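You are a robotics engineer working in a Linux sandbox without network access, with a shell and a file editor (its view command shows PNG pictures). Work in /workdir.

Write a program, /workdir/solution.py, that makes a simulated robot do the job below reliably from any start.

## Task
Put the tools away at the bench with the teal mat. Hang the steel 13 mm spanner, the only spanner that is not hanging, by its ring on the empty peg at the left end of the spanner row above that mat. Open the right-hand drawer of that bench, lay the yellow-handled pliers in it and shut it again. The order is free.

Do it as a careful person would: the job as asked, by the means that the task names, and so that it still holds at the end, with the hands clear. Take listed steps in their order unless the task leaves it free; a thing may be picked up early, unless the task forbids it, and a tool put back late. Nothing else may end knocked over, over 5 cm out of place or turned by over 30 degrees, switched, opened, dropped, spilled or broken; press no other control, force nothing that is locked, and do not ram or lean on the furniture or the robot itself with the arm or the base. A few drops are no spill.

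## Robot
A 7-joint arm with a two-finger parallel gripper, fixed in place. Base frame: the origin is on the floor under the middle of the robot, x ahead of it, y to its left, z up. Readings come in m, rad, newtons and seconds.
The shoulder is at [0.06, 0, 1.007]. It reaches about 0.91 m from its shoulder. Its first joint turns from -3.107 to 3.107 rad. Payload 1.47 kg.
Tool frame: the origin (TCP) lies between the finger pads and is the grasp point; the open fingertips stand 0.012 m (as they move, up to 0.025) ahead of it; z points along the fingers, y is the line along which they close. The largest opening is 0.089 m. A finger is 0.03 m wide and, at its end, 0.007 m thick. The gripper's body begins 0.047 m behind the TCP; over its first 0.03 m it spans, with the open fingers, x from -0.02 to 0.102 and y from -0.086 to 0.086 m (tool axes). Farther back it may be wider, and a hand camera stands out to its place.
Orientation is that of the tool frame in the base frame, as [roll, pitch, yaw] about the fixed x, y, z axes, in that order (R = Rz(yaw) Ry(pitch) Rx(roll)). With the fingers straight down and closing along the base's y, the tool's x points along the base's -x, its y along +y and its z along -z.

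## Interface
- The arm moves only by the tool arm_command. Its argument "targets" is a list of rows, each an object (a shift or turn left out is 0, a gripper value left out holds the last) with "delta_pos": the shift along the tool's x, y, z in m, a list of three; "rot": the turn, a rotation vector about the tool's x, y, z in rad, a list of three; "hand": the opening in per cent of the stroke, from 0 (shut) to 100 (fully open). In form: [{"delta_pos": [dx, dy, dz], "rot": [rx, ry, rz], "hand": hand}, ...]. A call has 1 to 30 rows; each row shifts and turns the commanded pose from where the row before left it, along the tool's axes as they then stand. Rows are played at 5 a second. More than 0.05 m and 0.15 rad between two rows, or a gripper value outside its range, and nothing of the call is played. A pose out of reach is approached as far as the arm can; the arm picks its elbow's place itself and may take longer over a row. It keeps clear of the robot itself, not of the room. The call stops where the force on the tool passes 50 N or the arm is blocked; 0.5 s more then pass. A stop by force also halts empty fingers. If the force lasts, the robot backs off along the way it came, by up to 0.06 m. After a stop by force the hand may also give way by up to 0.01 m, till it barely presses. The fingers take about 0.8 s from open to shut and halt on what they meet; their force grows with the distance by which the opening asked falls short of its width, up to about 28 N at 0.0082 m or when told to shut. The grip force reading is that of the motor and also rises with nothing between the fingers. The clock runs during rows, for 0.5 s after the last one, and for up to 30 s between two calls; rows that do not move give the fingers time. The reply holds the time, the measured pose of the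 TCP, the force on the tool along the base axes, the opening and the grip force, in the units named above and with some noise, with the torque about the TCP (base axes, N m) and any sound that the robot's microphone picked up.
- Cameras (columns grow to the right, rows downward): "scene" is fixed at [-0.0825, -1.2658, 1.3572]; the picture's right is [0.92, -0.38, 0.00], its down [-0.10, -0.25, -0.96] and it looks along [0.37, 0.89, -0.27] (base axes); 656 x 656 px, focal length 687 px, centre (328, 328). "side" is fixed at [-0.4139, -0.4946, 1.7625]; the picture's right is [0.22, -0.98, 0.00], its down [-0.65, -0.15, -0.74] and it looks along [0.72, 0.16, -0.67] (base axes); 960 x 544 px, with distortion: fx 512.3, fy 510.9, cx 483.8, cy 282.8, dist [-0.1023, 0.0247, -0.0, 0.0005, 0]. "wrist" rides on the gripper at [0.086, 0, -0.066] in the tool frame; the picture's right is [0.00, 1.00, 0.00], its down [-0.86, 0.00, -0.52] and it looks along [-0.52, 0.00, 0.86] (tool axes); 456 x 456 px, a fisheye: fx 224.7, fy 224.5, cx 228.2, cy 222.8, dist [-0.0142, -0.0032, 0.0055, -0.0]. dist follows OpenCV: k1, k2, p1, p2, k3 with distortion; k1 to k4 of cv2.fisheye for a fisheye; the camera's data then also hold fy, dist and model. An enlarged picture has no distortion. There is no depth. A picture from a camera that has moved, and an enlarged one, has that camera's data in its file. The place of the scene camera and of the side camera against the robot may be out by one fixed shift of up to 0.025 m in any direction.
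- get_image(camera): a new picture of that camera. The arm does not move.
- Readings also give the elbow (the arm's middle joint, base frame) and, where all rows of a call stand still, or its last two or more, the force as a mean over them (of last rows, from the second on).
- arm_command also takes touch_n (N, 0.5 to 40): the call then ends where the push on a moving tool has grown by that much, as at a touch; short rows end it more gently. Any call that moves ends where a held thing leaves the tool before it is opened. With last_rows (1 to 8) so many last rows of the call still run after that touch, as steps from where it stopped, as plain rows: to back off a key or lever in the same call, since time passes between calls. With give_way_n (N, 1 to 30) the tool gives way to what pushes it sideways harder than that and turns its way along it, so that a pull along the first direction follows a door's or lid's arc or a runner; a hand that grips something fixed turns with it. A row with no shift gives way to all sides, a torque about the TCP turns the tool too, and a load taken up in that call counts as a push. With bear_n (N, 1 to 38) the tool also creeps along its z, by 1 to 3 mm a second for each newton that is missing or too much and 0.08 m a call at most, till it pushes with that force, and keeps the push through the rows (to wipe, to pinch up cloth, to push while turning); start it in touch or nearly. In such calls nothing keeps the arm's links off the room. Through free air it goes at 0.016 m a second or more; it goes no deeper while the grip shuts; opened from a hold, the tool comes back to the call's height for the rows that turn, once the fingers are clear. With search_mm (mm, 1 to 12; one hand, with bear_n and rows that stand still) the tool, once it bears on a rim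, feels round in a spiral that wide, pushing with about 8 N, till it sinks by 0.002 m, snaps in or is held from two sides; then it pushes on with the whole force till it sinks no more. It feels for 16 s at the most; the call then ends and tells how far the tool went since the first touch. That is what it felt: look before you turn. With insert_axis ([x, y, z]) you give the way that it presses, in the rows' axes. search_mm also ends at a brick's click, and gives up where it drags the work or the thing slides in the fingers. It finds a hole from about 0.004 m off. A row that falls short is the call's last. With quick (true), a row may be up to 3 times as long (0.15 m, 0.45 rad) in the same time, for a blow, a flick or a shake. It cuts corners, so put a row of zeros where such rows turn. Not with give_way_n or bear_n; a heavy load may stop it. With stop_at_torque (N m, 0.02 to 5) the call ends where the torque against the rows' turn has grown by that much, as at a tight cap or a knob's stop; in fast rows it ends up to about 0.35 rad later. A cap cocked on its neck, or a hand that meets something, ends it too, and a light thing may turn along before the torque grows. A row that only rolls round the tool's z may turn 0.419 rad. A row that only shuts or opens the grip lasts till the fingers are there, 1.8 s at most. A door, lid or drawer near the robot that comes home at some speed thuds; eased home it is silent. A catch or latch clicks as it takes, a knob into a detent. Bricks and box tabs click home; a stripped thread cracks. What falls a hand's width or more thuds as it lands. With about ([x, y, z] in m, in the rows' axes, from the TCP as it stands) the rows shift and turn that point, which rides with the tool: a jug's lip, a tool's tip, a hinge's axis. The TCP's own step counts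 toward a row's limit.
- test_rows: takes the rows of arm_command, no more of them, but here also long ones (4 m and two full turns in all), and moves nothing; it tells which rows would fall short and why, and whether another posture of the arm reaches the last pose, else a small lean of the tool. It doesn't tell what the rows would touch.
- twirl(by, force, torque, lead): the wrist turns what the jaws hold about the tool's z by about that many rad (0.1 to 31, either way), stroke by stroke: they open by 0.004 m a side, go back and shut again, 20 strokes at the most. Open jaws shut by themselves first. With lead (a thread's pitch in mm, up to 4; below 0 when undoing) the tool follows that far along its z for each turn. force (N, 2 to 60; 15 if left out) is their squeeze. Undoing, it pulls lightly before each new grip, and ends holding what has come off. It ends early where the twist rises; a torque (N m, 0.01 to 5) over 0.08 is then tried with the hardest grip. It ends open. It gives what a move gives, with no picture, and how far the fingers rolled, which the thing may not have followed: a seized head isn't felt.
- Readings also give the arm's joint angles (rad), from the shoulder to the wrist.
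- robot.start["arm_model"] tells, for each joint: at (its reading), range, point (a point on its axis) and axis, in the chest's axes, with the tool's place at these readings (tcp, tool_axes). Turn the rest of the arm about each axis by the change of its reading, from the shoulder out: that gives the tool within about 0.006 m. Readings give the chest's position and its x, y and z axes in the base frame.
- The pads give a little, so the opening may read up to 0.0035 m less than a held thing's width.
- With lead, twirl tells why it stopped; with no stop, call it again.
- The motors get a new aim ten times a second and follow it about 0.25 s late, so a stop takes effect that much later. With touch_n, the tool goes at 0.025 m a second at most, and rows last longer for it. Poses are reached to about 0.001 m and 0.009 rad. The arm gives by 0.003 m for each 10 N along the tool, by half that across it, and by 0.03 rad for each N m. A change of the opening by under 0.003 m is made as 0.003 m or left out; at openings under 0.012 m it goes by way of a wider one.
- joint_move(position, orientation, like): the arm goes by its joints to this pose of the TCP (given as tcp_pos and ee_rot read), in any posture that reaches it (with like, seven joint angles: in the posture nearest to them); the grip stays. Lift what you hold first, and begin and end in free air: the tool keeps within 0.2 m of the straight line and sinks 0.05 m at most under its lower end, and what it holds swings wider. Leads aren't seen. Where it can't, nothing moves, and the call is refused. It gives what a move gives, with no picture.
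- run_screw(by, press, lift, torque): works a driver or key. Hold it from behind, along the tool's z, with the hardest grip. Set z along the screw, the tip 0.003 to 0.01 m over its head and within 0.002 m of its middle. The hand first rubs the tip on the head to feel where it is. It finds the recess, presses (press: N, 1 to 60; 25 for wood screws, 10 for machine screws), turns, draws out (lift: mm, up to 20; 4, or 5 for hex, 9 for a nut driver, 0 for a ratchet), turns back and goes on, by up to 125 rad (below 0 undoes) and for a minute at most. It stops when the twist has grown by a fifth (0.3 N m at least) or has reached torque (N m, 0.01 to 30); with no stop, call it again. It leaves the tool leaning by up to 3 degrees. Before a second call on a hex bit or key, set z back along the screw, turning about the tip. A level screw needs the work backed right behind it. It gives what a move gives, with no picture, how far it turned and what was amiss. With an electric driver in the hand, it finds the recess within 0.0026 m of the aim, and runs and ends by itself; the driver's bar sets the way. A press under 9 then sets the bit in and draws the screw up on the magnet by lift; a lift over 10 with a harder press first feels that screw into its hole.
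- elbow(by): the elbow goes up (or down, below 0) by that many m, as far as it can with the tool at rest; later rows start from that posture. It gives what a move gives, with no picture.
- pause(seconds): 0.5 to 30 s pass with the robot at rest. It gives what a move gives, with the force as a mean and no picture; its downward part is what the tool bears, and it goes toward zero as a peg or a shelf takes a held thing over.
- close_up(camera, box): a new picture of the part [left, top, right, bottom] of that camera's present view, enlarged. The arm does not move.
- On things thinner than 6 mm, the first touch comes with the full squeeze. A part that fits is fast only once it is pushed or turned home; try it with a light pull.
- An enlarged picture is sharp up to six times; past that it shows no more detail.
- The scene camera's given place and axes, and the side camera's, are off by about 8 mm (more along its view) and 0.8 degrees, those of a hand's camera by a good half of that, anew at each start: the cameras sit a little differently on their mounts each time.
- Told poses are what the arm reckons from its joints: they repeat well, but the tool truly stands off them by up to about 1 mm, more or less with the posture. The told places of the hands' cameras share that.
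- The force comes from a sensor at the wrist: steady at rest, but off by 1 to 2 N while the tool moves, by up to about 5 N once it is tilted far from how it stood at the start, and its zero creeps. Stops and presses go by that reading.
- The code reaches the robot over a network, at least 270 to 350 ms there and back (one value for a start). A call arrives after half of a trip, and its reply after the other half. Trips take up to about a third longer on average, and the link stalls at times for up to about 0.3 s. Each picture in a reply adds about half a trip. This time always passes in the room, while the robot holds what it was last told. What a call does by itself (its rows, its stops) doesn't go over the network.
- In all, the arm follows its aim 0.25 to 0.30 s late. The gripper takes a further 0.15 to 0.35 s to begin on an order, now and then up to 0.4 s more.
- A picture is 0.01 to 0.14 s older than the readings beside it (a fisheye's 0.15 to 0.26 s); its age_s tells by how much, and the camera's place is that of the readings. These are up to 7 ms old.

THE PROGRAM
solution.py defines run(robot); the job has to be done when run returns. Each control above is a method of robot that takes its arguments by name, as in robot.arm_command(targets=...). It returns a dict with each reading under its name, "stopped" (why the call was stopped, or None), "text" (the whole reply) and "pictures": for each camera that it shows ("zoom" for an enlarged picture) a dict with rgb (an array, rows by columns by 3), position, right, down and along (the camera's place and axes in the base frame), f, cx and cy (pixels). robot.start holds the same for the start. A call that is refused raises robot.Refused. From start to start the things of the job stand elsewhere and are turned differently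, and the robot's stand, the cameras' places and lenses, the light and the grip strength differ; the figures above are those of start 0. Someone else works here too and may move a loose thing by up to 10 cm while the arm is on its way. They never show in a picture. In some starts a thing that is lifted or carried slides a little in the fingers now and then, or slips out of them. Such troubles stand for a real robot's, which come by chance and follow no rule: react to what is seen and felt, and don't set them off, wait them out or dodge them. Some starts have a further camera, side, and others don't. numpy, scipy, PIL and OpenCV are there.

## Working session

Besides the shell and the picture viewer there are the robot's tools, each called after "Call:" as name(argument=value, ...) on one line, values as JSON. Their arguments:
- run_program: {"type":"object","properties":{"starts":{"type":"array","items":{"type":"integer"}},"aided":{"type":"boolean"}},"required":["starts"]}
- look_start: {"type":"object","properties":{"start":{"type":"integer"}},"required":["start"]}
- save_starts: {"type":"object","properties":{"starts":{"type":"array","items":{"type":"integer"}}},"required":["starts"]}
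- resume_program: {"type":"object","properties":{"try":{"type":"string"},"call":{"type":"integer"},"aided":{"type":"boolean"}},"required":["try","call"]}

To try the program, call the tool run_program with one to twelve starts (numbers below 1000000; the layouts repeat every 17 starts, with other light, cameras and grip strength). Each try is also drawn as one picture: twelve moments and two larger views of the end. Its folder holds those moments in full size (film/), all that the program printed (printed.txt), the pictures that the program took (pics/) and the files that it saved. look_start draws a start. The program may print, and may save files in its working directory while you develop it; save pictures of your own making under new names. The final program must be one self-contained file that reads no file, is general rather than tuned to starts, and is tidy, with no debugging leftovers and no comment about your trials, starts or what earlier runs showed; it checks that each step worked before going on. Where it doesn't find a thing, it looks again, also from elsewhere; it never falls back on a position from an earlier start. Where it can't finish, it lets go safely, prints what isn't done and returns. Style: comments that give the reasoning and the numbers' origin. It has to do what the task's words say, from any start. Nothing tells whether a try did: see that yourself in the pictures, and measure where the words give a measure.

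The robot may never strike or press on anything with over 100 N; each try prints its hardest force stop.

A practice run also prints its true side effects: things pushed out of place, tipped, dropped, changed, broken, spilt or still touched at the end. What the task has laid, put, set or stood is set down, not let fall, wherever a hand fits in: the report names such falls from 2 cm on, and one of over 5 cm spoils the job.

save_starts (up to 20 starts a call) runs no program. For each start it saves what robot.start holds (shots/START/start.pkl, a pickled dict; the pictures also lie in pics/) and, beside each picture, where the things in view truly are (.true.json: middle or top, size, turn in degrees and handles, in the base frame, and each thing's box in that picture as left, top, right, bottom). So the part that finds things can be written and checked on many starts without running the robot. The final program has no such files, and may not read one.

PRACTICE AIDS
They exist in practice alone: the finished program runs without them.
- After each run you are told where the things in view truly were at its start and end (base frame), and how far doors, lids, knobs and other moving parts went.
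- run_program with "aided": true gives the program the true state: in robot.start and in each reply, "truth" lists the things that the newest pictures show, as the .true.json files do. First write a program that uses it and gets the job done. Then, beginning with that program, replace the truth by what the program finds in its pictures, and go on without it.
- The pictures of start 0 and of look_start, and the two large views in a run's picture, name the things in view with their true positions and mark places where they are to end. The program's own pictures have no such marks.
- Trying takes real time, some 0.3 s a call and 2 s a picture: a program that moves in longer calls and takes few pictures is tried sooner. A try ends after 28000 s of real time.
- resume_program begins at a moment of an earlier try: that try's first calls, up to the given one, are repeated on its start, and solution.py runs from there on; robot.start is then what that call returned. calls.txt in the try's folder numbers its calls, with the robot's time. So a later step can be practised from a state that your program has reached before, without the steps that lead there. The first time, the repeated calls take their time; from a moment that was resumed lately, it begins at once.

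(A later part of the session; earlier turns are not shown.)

View /workdir/viz/a.png

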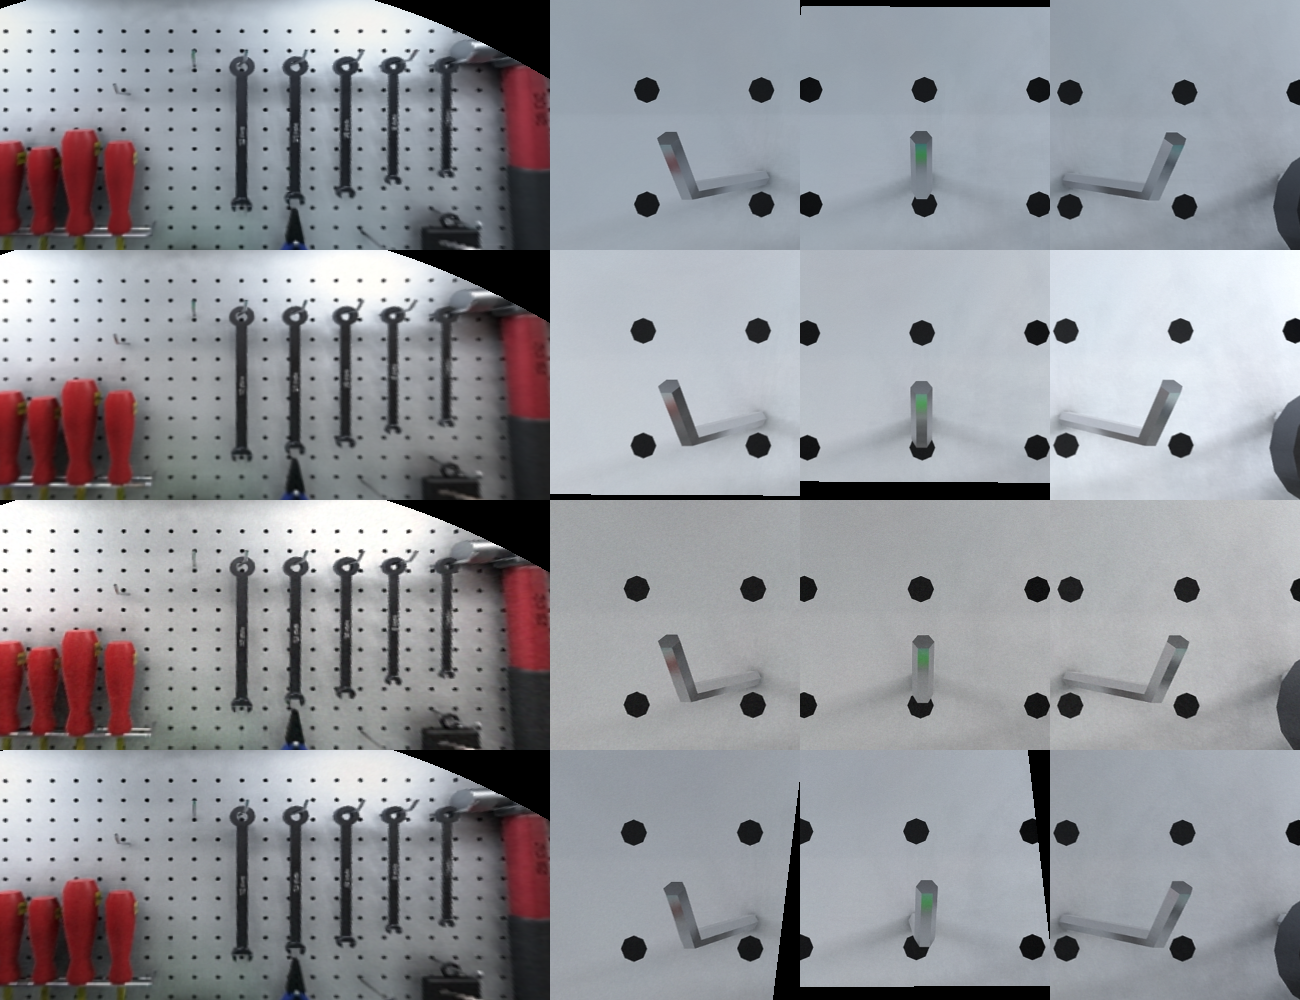

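```bash
cd /workdir; ls . dev runs; wc -l dev/*.py; cat dev/p1_geom.py dev/p2_arm.py
```

```text
.:
dev
pics
runs
shots
solution.py
start0
viz

dev:
base.py
e2.py
e3.py
lib.py
mont.py
p1_geom.py
p2_arm.py
p3_cam.py
p4_mat.py
p5_find.py
t1.py
t2.py
t3.py
t4.py
t5.py
t6.py
t7.py
t8.py
t9.py
truth.py

runs:
002_start0
003_start0
004_start0
005_start0
005_start3
005_start8
005_start9
   72 dev/base.py
   32 dev/e2.py
   42 dev/e3.py
   17 dev/lib.py
   15 dev/mont.py
   84 dev/p1_geom.py
  274 dev/p2_arm.py
   75 dev/p3_cam.py
  108 dev/p4_mat.py
  207 dev/p5_find.py
   33 dev/t1.py
   36 dev/t2.py
   42 dev/t3.py
   15 dev/t4.py
   40 dev/t5.py
    8 dev/t6.py
   13 dev/t7.py
   11 dev/t8.py
   19 dev/t9.py
    8 dev/truth.py
 1151 total
"""Put the tools away at the bench with the teal mat."""
import cv2
import numpy as np
from scipy.optimize import least_squares, minimize
from scipy.spatial.transform import Rotation

UP = np.array([0.0, 0.0, 1.0])


class Trouble(Exception):
    """A step did not work; the text says what was seen or felt."""


def unit(v):
    v = np.asarray(v, float)
    return v / np.linalg.norm(v, axis=-1, keepdims=True)


def turn(axis, angle):
    return Rotation.from_rotvec(unit(axis) * angle).as_matrix()


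def tool_axes(z, x):
    """Orientation with the fingers along z and the camera's side towards x."""
    z = unit(z)
    x = unit(np.asarray(x, float) - z * np.dot(x, z))
    return np.column_stack([x, np.cross(z, x), z])


def heading(angle):
    return np.array([np.cos(angle), np.sin(angle), 0.0])


class Kinematics:
    """The arm of robot.start["arm_model"], for many postures at once."""

    def __init__(self, start):
        model = start["arm_model"]
        origin, chest = np.array(start["chest position"]), np.array(start["chest axes"])
        self.at = np.array(model["at"])
        self.low, self.high = np.array(model["range"]).T
        self.points = origin + np.array(model["point"]) @ chest
        self.axes = unit(np.array(model["axis"]) @ chest)
        self.tcp = origin + np.array(model["tcp"]) @ chest
        self.tool = Rotation.from_matrix((np.array(model["tool_axes"]) @ chest).T).as_matrix()
        self.shoulder = self.points[1]

    def forward(self, q):
        """TCP, tool axes, and each joint's point and axis, for postures q (n, 7)."""
        n = len(q)
        rot, shift = np.tile(np.eye(3), (n, 1, 1)), np.zeros((n, 3))
        points, axes = np.empty((n, 7, 3)), np.empty((n, 7, 3))
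        for j, (point, axis) in enumerate(zip(self.points, self.axes)):
            points[:, j], axes[:, j] = rot @ point + shift, rot @ axis
            k = np.cross(np.eye(3), axis)
            angle = (q[:, j] - self.at[j])[:, None, None]
            rot = rot @ (np.eye(3) + np.sin(angle) * k + (1 - np.cos(angle)) * (k @ k))
            shift = points[:, j] - rot @ point
        return rot @ self.tcp + shift, rot @ self.tool, points, axes

    def solve(self, q, pos, rot, steps, ease=0.0):
        """Damped least squares from postures q to a pose; gives the postures and their misses.

        With ease, the spare freedom is used to leave the joint limits and keep the elbow up.
        """
        q = q.copy()
        middle, half = (self.high + self.low) / 2, (self.high - self.low) / 2
        for step in range(steps + 1):
            tcp, axes_now, points, axes = self.forward(q)
            twist = Rotation.from_matrix(rot @ axes_now.transpose(0, 2, 1)).as_rotvec()
            # A radian of turn is weighed like 0.3 m, about the length of a link.
            miss = np.hstack([pos - tcp, 0.3 * twist])
            if step == steps:
                return q, np.linalg.norm(miss, axis=1)
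            jac = np.concatenate([np.cross(axes, tcp[:, None] - points), 0.3 * axes], axis=2)
            inverse = jac @ np.linalg.inv(jac.transpose(0, 2, 1) @ jac + 1e-4 * np.eye(6))
            change = (inverse @ miss[:, :, None])[:, :, 0]
            if ease and step < steps - 4:
                wish = -((q - middle) / half) ** 7
                wish[:, 2] -= 0.15 * q[:, 2]
                wish = ease * wish[:, :, None]
                change += (wish - inverse @ (jac.transpose(0, 2, 1) @ wish))[:, :, 0]
            change /= np.maximum(1.0, np.abs(change).max(axis=1, keepdims=True) / 0.4)
            q = np.clip(q + change, self.low, self.high)


class Bench:
    """The bench's frame and the room that the arm must keep out of.

    Origin: the middle of the mat's top. x points to the pegboard, y to the left, z up.
    """

    # Boxes (x, y, z from and to) round the furniture, measured in pictures and rounded outward.
    FURNITURE = [
        (-0.205, 1, -2, 2, -1, 0.0),        # the benches
        (-0.24, 1, -2, 2, -0.15, -0.09),    # their handles
        (-0.2, 1, 0.24, 2, 0, 0.06),        # small things left of the mat
        (-0.2, 1, -2, -0.24, 0, 0.06),      # and right of it
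        (0.04, 1, 0.30, 2, 0, 0.45),        # plant and ear defenders
        (-0.1, 1, -2, -0.42, 0, 0.45),      # the next bench's instruments
        (0.155, 1, -2, 2, 0, 1),            # the pegboard with its tools
        (0.012, 1, -2, 2, 0.445, 1.2),      # the shelf with its front board
    ]

    def __init__(self, origin, yaw):
        self.origin, self.yaw = np.array(origin, float), yaw
        self.axes = turn(UP, yaw)
        self.ahead, self.left = self.axes[:, 0], self.axes[:, 1]
        self.drawer_box = None

    def world(self, local):
        return self.origin + np.asarray(local, float) @ self.axes.T

    def local(self, world):
        return (np.asarray(world, float) - self.origin) @ self.axes

    def distance(self, points):
        boxes = np.array(self.FURNITURE + ([self.drawer_box] if self.drawer_box else []))
        p = self.local(points)[..., None, :]
        outside = np.maximum(np.maximum(boxes[:, 0::2] - p, p - boxes[:, 1::2]), 0)
        return np.linalg.norm(outside, axis=-1).min(axis=-1)


def segment_distance(points, a, b):
    a, b = np.asarray(a, float), np.asarray(b, float)
    along = b - a
    share = np.clip(((points - a) * along).sum(-1) / (along * along).sum(-1), 0, 1)
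    return np.linalg.norm(points - a - share[..., None] * along, axis=-1)


class Planner:
    """Chooses postures and joint paths; the robot's controller knows nothing of the room."""

    # Balls (x, y, z, radius in the tool frame) round the open fingers, the body and the camera.
    HAND = np.array([
        (0, 0.035, 0.005, 0.022), (0, -0.035, 0.005, 0.022), (0, 0.06, -0.05, 0.03),
        (0, -0.06, -0.05, 0.03), (0, 0, -0.10, 0.055), (0.093, 0, -0.085, 0.022),
        (0, 0, -0.15, 0.055), (0, 0, -0.20, 0.05)])
    # Balls round the links, which are about 0.1 m thick and bulge at the joints.
    LINK_RADII = np.array([0.07, 0.07, 0.08, 0.07, 0.07, 0.07, 0.07, 0.07, 0.06])
    # Big joints move the arm far, the last one only rolls the hand.
    WEIGHTS = np.array([1.0, 1.2, 0.8, 0.8, 0.6, 0.6, 0.3])

    def __init__(self, kinematics):
        self.kin = kinematics
        self.random = np.random.default_rng(0)

    def clearance(self, q, bench, hand=True, load=None):
        """The least gap of each posture to the room, and to the robot's own stand."""
        tcp, rot, points, axes = self.kin.forward(q)
        shoulder, upper, elbow, wrist = points[:, 1], points[:, 2], points[:, 3], points[:, 4]
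        forearm = [wrist - axes[:, 4] * back for back in (0.32, 0.24, 0.16, 0.08, 0.0)]
        links = np.stack([(shoulder + upper) / 2, upper, elbow, *forearm, points[:, 6]], axis=1)
        shape = self.HAND if load is None else np.vstack([self.HAND, load])
        balls = np.concatenate([links, tcp[:, None] + shape[:, :3] @ rot.transpose(0, 2, 1)], axis=1)
        radii = np.concatenate([self.LINK_RADII, shape[:, 3]])
        room = bench.distance(balls) - radii
        if not hand:
            room = room[:, :len(self.LINK_RADII)]
        # The stand: the arm's column, the plate 0.27 m under the shoulder, the mast behind it.
        s = self.kin.shoulder
        far = slice(5, None)
        gaps = [room,
                segment_distance(balls[:, far], s - 0.27 * UP, s) - 0.06 - radii[far],
                segment_distance(balls[:, 8:], shoulder[:, None], upper[:, None]) - 0.05 - radii[8:],
                segment_distance(balls, s + (-0.165, 0.15, -0.3), s + (-0.165, 0.15, 0.5)) - 0.03 - radii,
                np.linalg.norm(balls - s - (-0.145, 0.17, 0.54), axis=-1) - 0.08 - radii,
                np.linalg.norm(np.maximum(np.abs(balls - s - (-0.06, 0.05, -0.5)) - (0.17, 0.2, 0.24), 0),
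                               axis=-1) - radii]
        return np.concatenate(gaps, axis=1).min(axis=1)

    def postures(self, now, chain, bench):
        """Postures at the chain's first pose from which rows can follow all of it, with costs.

        During rows the controller moves the joints as little as it can, and so does solve().
        """
        kin = self.kin
        seeds = self.random.uniform(kin.low, kin.high, (120, 7)) * 0.85
        seeds[:40] = now + self.random.normal(0, 0.4, (40, 7))
        seeds[:20, 6] = np.linspace(-2.8, 2.8, 20)
        seeds[0] = now
        seeds = np.clip(seeds, kin.low, kin.high)
        plain, eased = (kin.solve(seeds, *chain[0], 30, ease) for ease in (0.0, 0.5))
        first = np.vstack([q[miss < 5e-4] for q, miss in (plain, eased)])
        if not len(first):
            return first, np.zeros(0)
        q, track, worst = first, [first], np.zeros(len(first))
        for (p0, r0), (p1, r1) in zip(chain, chain[1:]):
            for pos, rot in between(p0, r0, p1, r1, 0.025, 0.12):
                q, miss = kin.solve(q, pos, rot, 2)
                worst = np.maximum(worst, miss)
                track.append(q)
        track = np.stack(track, axis=1)
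        flat = track.reshape(-1, 7)
        gap = self.clearance(flat, bench, hand=False).reshape(len(first), -1).min(axis=1)
        margin = np.minimum(track - kin.low, kin.high - track).min(axis=1)
        elbow = kin.forward(flat)[2][:, 3, 2].reshape(len(first), -1).min(axis=1) - kin.shoulder[2]
        stride = np.abs(np.diff(track, axis=1)).max(axis=(1, 2), initial=0)
        cost = (np.linalg.norm((first - now) * self.WEIGHTS, axis=1)
                + 6 * np.maximum(0.45 - margin, 0).sum(axis=1) + 40 * np.maximum(0.05 - gap, 0)
                + 5 * np.maximum(0.2 - elbow, 0) + 8 * np.maximum(stride - 0.2, 0))
        good = (worst < 1e-3) & (gap > 0.01) & (margin.min(axis=1) > 0.06)
        return first[good], cost[good]

    def path(self, now, goal, bench, load):
        """A clear joint path, straight or by one more posture, and its extra cost; or None."""
        def gaps(a, b):
            share = np.linspace(0, 1, 25)[:, None]
            q = a[:, None] * (1 - share) + b[:, None] * share
            return self.clearance(q.reshape(-1, 7), bench, load=load).reshape(len(q), -1).min(axis=1)

        # The ends may lie near something by design; the way between must not come much nearer.
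        needed = min(0.02, self.clearance(np.array([now, goal]), bench, load=load).min() - 0.003)
        if gaps(now[None], goal[None])[0] >= needed:
            return [goal], 0.0
        share = self.random.uniform(0.15, 0.85, (300, 7))
        spread = self.random.uniform(0.1, 0.7, (300, 1))
        vias = now * (1 - share) + goal * share + self.random.normal(0, 1, (300, 7)) * spread
        vias = np.clip(vias, self.kin.low + 0.15, self.kin.high - 0.15)
        vias = vias[self.clearance(vias, bench, load=load) > 0.03]
        length = sum(np.linalg.norm((vias - end) * self.WEIGHTS, axis=1) for end in (now, goal))
        direct = np.linalg.norm((goal - now) * self.WEIGHTS)
        for k in np.argsort(length):
            if gaps(np.array([now, vias[k]]), np.array([vias[k], goal])).min() >= needed:
                return [vias[k], goal], 0.3 + length[k] - direct
        return None

    def plans(self, now, chains, bench, load, extra):
        """The best few ways to begin one of the chains: (cost, which chain, joint path)."""
        choices = []
        for which, chain in enumerate(chains):
            for q, cost in zip(*self.postures(now, chain, bench)):
                choices.append((cost + extra[which], which, q))
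        choices.sort(key=lambda choice: choice[0])
        found, tried = [], []
        for cost, which, q in choices:
            if len(found) >= 3 or len(tried) >= 15:
                break
            if any(np.abs(q - other).max() < 0.3 for other in tried):
                continue
            tried.append(q)
            way = self.path(now, q, bench, load)
            if way:
                found.append((cost + way[1], which, way[0]))
        return sorted(found, key=lambda plan: plan[0])


def between(p0, r0, p1, r1, step, swing):
    """Evenly spaced poses from one pose to another, the first left out."""
    twist = Rotation.from_matrix(r0.T @ r1).as_rotvec()
    n = max(1, int(np.ceil(max(np.linalg.norm(p1 - p0) / step, np.linalg.norm(twist) / swing))))
    return [(p0 + (p1 - p0) * k / n, r0 @ Rotation.from_rotvec(twist * k / n).as_matrix())
            for k in range(1, n + 1)]


class Arm:
    """Moves in base coordinates, with the last readings at hand."""

    STROKE = 0.089
    STILL = {"delta_pos": [0.0, 0.0, 0.0]}

    def __init__(self, robot):
        self.robot = robot
        self.kin = Kinematics(robot.start)
        self.planner = Planner(self.kin)
        self.read(robot.start)
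        self.aim = (self.pos, self.rot)

    def read(self, reply):
        self.pos = np.array(reply["tcp_pos"])
        self.rot = Rotation.from_euler("xyz", reply["ee_rot"]).as_matrix()
        self.joints = np.array(reply["joint angles"])
        self.force = np.array(reply.get("mean force", reply["ft_force"]))
        self.opening = reply["opening"]
        return reply["stopped"]

    def follow(self, poses, step=0.03, swing=0.12, settle=1, **options):
        """Straight rows through the poses. Gives the reason if they were stopped, else None."""
        rows, (pos, rot) = [], self.aim
        for goal in poses:
            for p, r in between(pos, rot, *goal, step, swing):
                rows.append({"delta_pos": (rot.T @ (p - pos)).tolist(),
                             "rot": Rotation.from_matrix(rot.T @ r).as_rotvec().tolist()})
                pos, rot = p, r
        rows += [self.STILL] * settle
        stopped = None
        while rows and not stopped:
            stopped = self.read(self.robot.arm_command(targets=rows[:30], **options))
            rows = rows[30:]
        # Rows count from the commanded pose, which a stop or giving way puts where the tool is.
        strayed = np.linalg.norm(self.pos - pos) > 0.015
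        if strayed and not stopped and "give_way_n" not in options:
            stopped = "the arm fell short of the pose"
        self.aim = (self.pos, self.rot) if stopped or "give_way_n" in options else (pos, rot)
        return stopped

    def move(self, pos, rot=None, **options):
        return self.follow([(np.array(pos, float), self.aim[1] if rot is None else rot)], **options)

    def shift(self, by, **options):
        return self.move(self.aim[0] + by, **options)

    def glide(self, pos, rot=None, **options):
        """A move through free air."""
        stopped = self.move(pos, rot, **options)
        if stopped:
            raise Trouble(f"a move through free air ended early ({stopped})")

    def grip(self, width, **options):
        percent = float(np.clip(100 * width / self.STROKE, 0, 100))
        stopped = self.read(self.robot.arm_command(targets=[{"hand": percent}, self.STILL], **options))
        if stopped or options:
            self.aim = (self.pos, self.rot)
        return self.opening

    def rest(self, seconds=0.5):
        self.read(self.robot.pause(seconds=seconds))
        return self.force

    def travel(self, chains, bench, load=None, extra=None):
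        """Go by the joints to the first pose of the chain that suits best, and give its number."""
        extra = extra or [0.0] * len(chains)
        for _ in range(3):
            plans = self.planner.plans(self.joints, chains, bench, load, extra)
            for _, which, path in plans:
                before = self.joints
                if self.walk(path, chains[which][0]):
                    return which
                if np.abs(self.joints - before).max() > 0.05:
                    break
        raise Trouble("no clear way to the next pose was found")

    def walk(self, path, last_pose):
        """Play a joint path in pieces so short that the robot has no other way to choose."""
        stops, q = [], self.joints
        for goal in path:
            n = int(np.ceil(max(np.abs(goal - q)[:6].max() / 1.2, abs(goal - q)[6] / 2.6, 0.1)))
            stops += [q + (goal - q) * k / n for k in range(1, n + 1)]
            q = goal
        poses = list(zip(*self.kin.forward(np.array(stops))[:2]))
        for q, (pos, rot) in zip(stops, poses[:-1] + [last_pose]):
            try:
                reply = self.robot.joint_move(position=pos.tolist(), orientation=roll_pitch_yaw(rot),
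                                              like=q.tolist())
            except self.robot.Refused:
                return False
            stopped = self.read(reply)
            self.aim = (self.pos, self.rot) if stopped else (pos, rot)
            if stopped:
                raise Trouble(f"a move by the joints ended early ({stopped})")
        return True


def roll_pitch_yaw(rot):
    """Angles about the fixed axes; with the fingers level, roll takes what yaw leaves."""
    yaw = np.arctan2(rot[1, 0], rot[0, 0])
    rest = turn(UP, -yaw) @ rot
    return [float(np.arctan2(-rest[1, 2], rest[1, 1])), float(np.arctan2(-rest[2, 0], rest[0, 0])), float(yaw)]
```

```bash
cd /workdir; cat dev/p3_cam.py dev/p4_mat.py
```

```text
# The wrist camera in the tool frame, as the robot's description gives it.
LENS = np.array([0.086, 0.0, -0.066])


class View:
    """A picture with its camera. mount corrects the told place and axes (6 numbers, own axes)."""

    def __init__(self, picture, mount=None):
        self.picture = picture
        self.rgb = picture["rgb"]
        self.axes = np.column_stack([picture[key] for key in ("right", "down", "along")])
        self.position = np.array(picture["position"], float)
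        if mount is not None:
            self.position = self.position + self.axes @ mount[:3]
            self.axes = self.axes @ Rotation.from_rotvec(mount[3:]).as_matrix()
        self.focal = np.array([picture["f"], picture.get("fy", picture["f"])])
        # The told centre counts from the picture's corner, array indices from a pixel's middle.
        self.centre = np.array([picture["cx"], picture["cy"]]) - 0.5
        self.fisheye = picture.get("model") == "fisheye"
        self.dist = np.array(picture.get("dist", np.zeros(5)), float)

    def stretch(self, radius):
        """The lens's radial factor; its tangential terms are under a third of a pixel."""
        k, r2 = self.dist, radius * radius
        if self.fisheye:
            return 1 + r2 * (k[0] + r2 * (k[1] + r2 * (k[2] + r2 * k[3])))
        return 1 + r2 * (k[0] + r2 * (k[1] + r2 * k[4]))

    def project(self, points):
        p = (np.asarray(points, float) - self.position) @ self.axes
        off = np.linalg.norm(p[..., :2], axis=-1) + 1e-12
        angle = np.arctan2(off, p[..., 2])
        radius = angle if self.fisheye else np.tan(np.minimum(angle, 1.3))
        return p[..., :2] * (radius * self.stretch(radius) / off)[..., None] * self.focal + self.centre

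    def rays(self, pixels):
        p = (np.asarray(pixels, float) - self.centre) / self.focal
        seen = np.linalg.norm(p, axis=-1) + 1e-12
        radius = seen
        for _ in range(10):
            radius = seen / self.stretch(radius)
        angle = radius if self.fisheye else np.arctan(radius)
        local = np.concatenate([p * (np.sin(angle) / seen)[..., None], np.cos(angle)[..., None]], axis=-1)
        return local @ self.axes.T

    def on_plane(self, pixels, point, normal=UP):
        rays = self.rays(pixels)
        return self.position + rays * (np.dot(point - self.position, normal) / (rays @ normal))[..., None]

    def sample(self, points, image=None):
        """The picture's values at a 2-D array of places in the room, and which of them it shows."""
        pixels = self.project(points).astype(np.float32)
        image = self.rgb if image is None else image
        values = cv2.remap(image, pixels[..., 0], pixels[..., 1], cv2.INTER_LINEAR,
                           borderMode=cv2.BORDER_REPLICATE)
        shown = np.all((pixels >= 0) & (pixels <= np.array(image.shape[1::-1]) - 1), axis=-1)
        if self.fisheye:
            shown &= np.linalg.norm(pixels - self.centre, axis=-1) < 0.52 * image.shape[0]
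        return values, shown


def grid(origin, across, down, us, vs):
    """Places origin + u * across + v * down, as rows (v) by columns (u)."""
    return origin + np.asarray(us)[None, :, None] * across + np.asarray(vs)[:, None, None] * down


def viewpoint(target, direction, distance, side):
    """A tool pose whose camera sees target along direction, in the part that the fingers leave free.

    That part is centred 20 degrees above the camera's axis, 11 degrees inward of the tool's z.
    """
    rot = tool_axes(direction, side) @ turn([0, 1, 0], np.radians(11))
    return target - unit(direction) * distance - rot @ LENS, rot


MAT_SIZE = np.array([0.30, 0.45])   # an A3 cutting mat
MAT_THICKNESS = 0.003
USUAL_BENCH_HEIGHT = 0.93           # only to aim the first looks; the wrist camera measures it


def teal(rgb):
    """Teal is told by ratios of the colours, which light and exposure leave alone."""
    r, g, b = np.moveaxis(rgb.astype(np.float32), -1, 0)
    return (g > 1.3 * r + 4) & (b > 0.72 * g) & (b < 1.35 * g) & (g > 35)


def largest_blob(mask):
    count, labels, stats, _ = cv2.connectedComponentsWithStats(mask.astype(np.uint8))
    if count < 2:
        return np.zeros(mask.shape, bool)
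    return labels == 1 + np.argmax(stats[1:, cv2.CC_STAT_AREA])


def rough_bench(views, shoulder, height):
    """The bench from the teal patch in any pictures, to a few centimetres; None if there is none."""
    cell = 0.004
    span = np.arange(-1.2, 1.2, cell)
    places = grid(np.array([0, 0, height]), np.array([1.0, 0, 0]), np.array([0, 1.0, 0]), span, span)
    best = None
    for view in views:
        colours, shown = view.sample(places)
        mask = (teal(colours) & shown).astype(np.uint8)
        mask = cv2.morphologyEx(mask, cv2.MORPH_CLOSE, np.ones((7, 7), np.uint8))
        mask = largest_blob(cv2.morphologyEx(mask, cv2.MORPH_OPEN, np.ones((7, 7), np.uint8)))
        share = mask.sum() * cell ** 2 / MAT_SIZE.prod()
        if 0.55 < share < 1.4 and (best is None or abs(share - 1) < best[0]):
            best = abs(share - 1), places[mask][:, :2]
    if best is None:
        return None
    # The mat's own rectangle is laid over the patch, which a picture's border may have cut.
    points = best[1][::5]

    def overhang(guess):
        local = (points - guess[:2]) @ turn(UP, guess[2])[:2, :2]
        return np.sum(np.maximum(np.abs(local) - 0.95 * MAT_SIZE / 2, 0) ** 2)

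    fits = [minimize(overhang, [*points.mean(axis=0), yaw], method="Powell") for yaw in np.arange(0, 3, 0.5)]
    x, y, yaw = min(fits, key=lambda fit: fit.fun).x
    # The robot stands in the aisle, so the pegboard is on the mat's far side.
    if np.dot(heading(yaw)[:2], np.array([x, y]) - shoulder[:2]) < 0:
        yaw += np.pi
    return Bench([x, y, height], yaw)


def mat_edges(view, bench, reach):
    """Where the picture passes from the mat to the white top: rows of (column, row, axis, sign)."""
    found = []
    across = np.linspace(-reach, reach, 61)
    for axis in (0, 1):
        for sign in (-1, 1):
            out, along = sign * bench.axes[:, axis], bench.axes[:, 1 - axis]
            spots = np.linspace(-0.9, 0.9, 25) * MAT_SIZE[1 - axis] / 2
            places = grid(bench.origin + out * MAT_SIZE[axis] / 2, out, along, across, spots)
            colours, shown = view.sample(places)
            for line, colour, seen in zip(places, colours.astype(np.float32), shown):
                inside = np.flatnonzero(teal(colour))
                if not seen.all() or len(inside) < 5 or inside[-1] > len(across) - 5:
                    continue
                # Red differs most between the two. The edge is where it is halfway up.
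                red, last = colour[:, 0], inside[-1]
                margin = int(np.ceil(0.005 / (across[1] - across[0])))
                low, high = np.median(red[inside]), red[last:last + margin + 1].max()
                if high < 1.7 * low or last - margin < 0:
                    continue
                top = last + int(np.argmax(red[last:last + margin + 1]))
                k = np.flatnonzero(red[:top] < (low + high) / 2)[-1]
                share = ((low + high) / 2 - red[k]) / (red[k + 1] - red[k])
                found.append([*view.project(line[k] + share * (line[k + 1] - line[k])), axis, sign])
    return np.array(found).reshape(-1, 4)


def fit_bench(pictures, bench):
    """Fit the mat's pose and the wrist camera's mount to the mat's edges in several pictures.

    The mount is told some millimetres wrong, as much as the ring has play on the peg. Views
    with the hand turned differently tell that error from the mat's own place.
    """
    state = np.concatenate([bench.origin, [bench.yaw], MAT_SIZE, np.zeros(6)])

    def misses(state, edges):
        guess, size, mount = Bench(state[:3], state[3]), state[4:6], state[6:]
        out = []
        for picture, edge in zip(pictures, edges):
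            view, axis, sign = View(picture, mount), edge[:, 2].astype(int), edge[:, 3]
            lens, rays = guess.local(view.position), view.rays(edge[:, :2]) @ guess.axes
            # Of a side that faces the camera, the lower edge is seen against the bench.
            level = np.where(lens[axis] * sign > size[axis] / 2, -MAT_THICKNESS, 0.0)
            points = lens + rays * ((level - lens[2]) / rays[:, 2])[:, None]
            out.append((points[np.arange(len(edge)), axis] * sign - size[axis] / 2) / 0.0006)
        return np.concatenate(out + [(size - MAT_SIZE) / 0.0005, mount[:3] / 0.004, mount[3:] / 0.007])

    for reach in (0.03, 0.012, 0.009):
        bench = Bench(state[:3], state[3])
        edges = [mat_edges(View(picture, state[6:]), bench, reach) for picture in pictures]
        if sum(len(edge) > 25 for edge in edges) < 3:
            return None
        fit = least_squares(misses, state, args=(edges,), loss="soft_l1", x_scale=0.01)
        state = fit.x
    if np.median(np.abs(fit.fun)) > 1.5:
        return None
    return Bench(state[:3], state[3]), state[6:]
```

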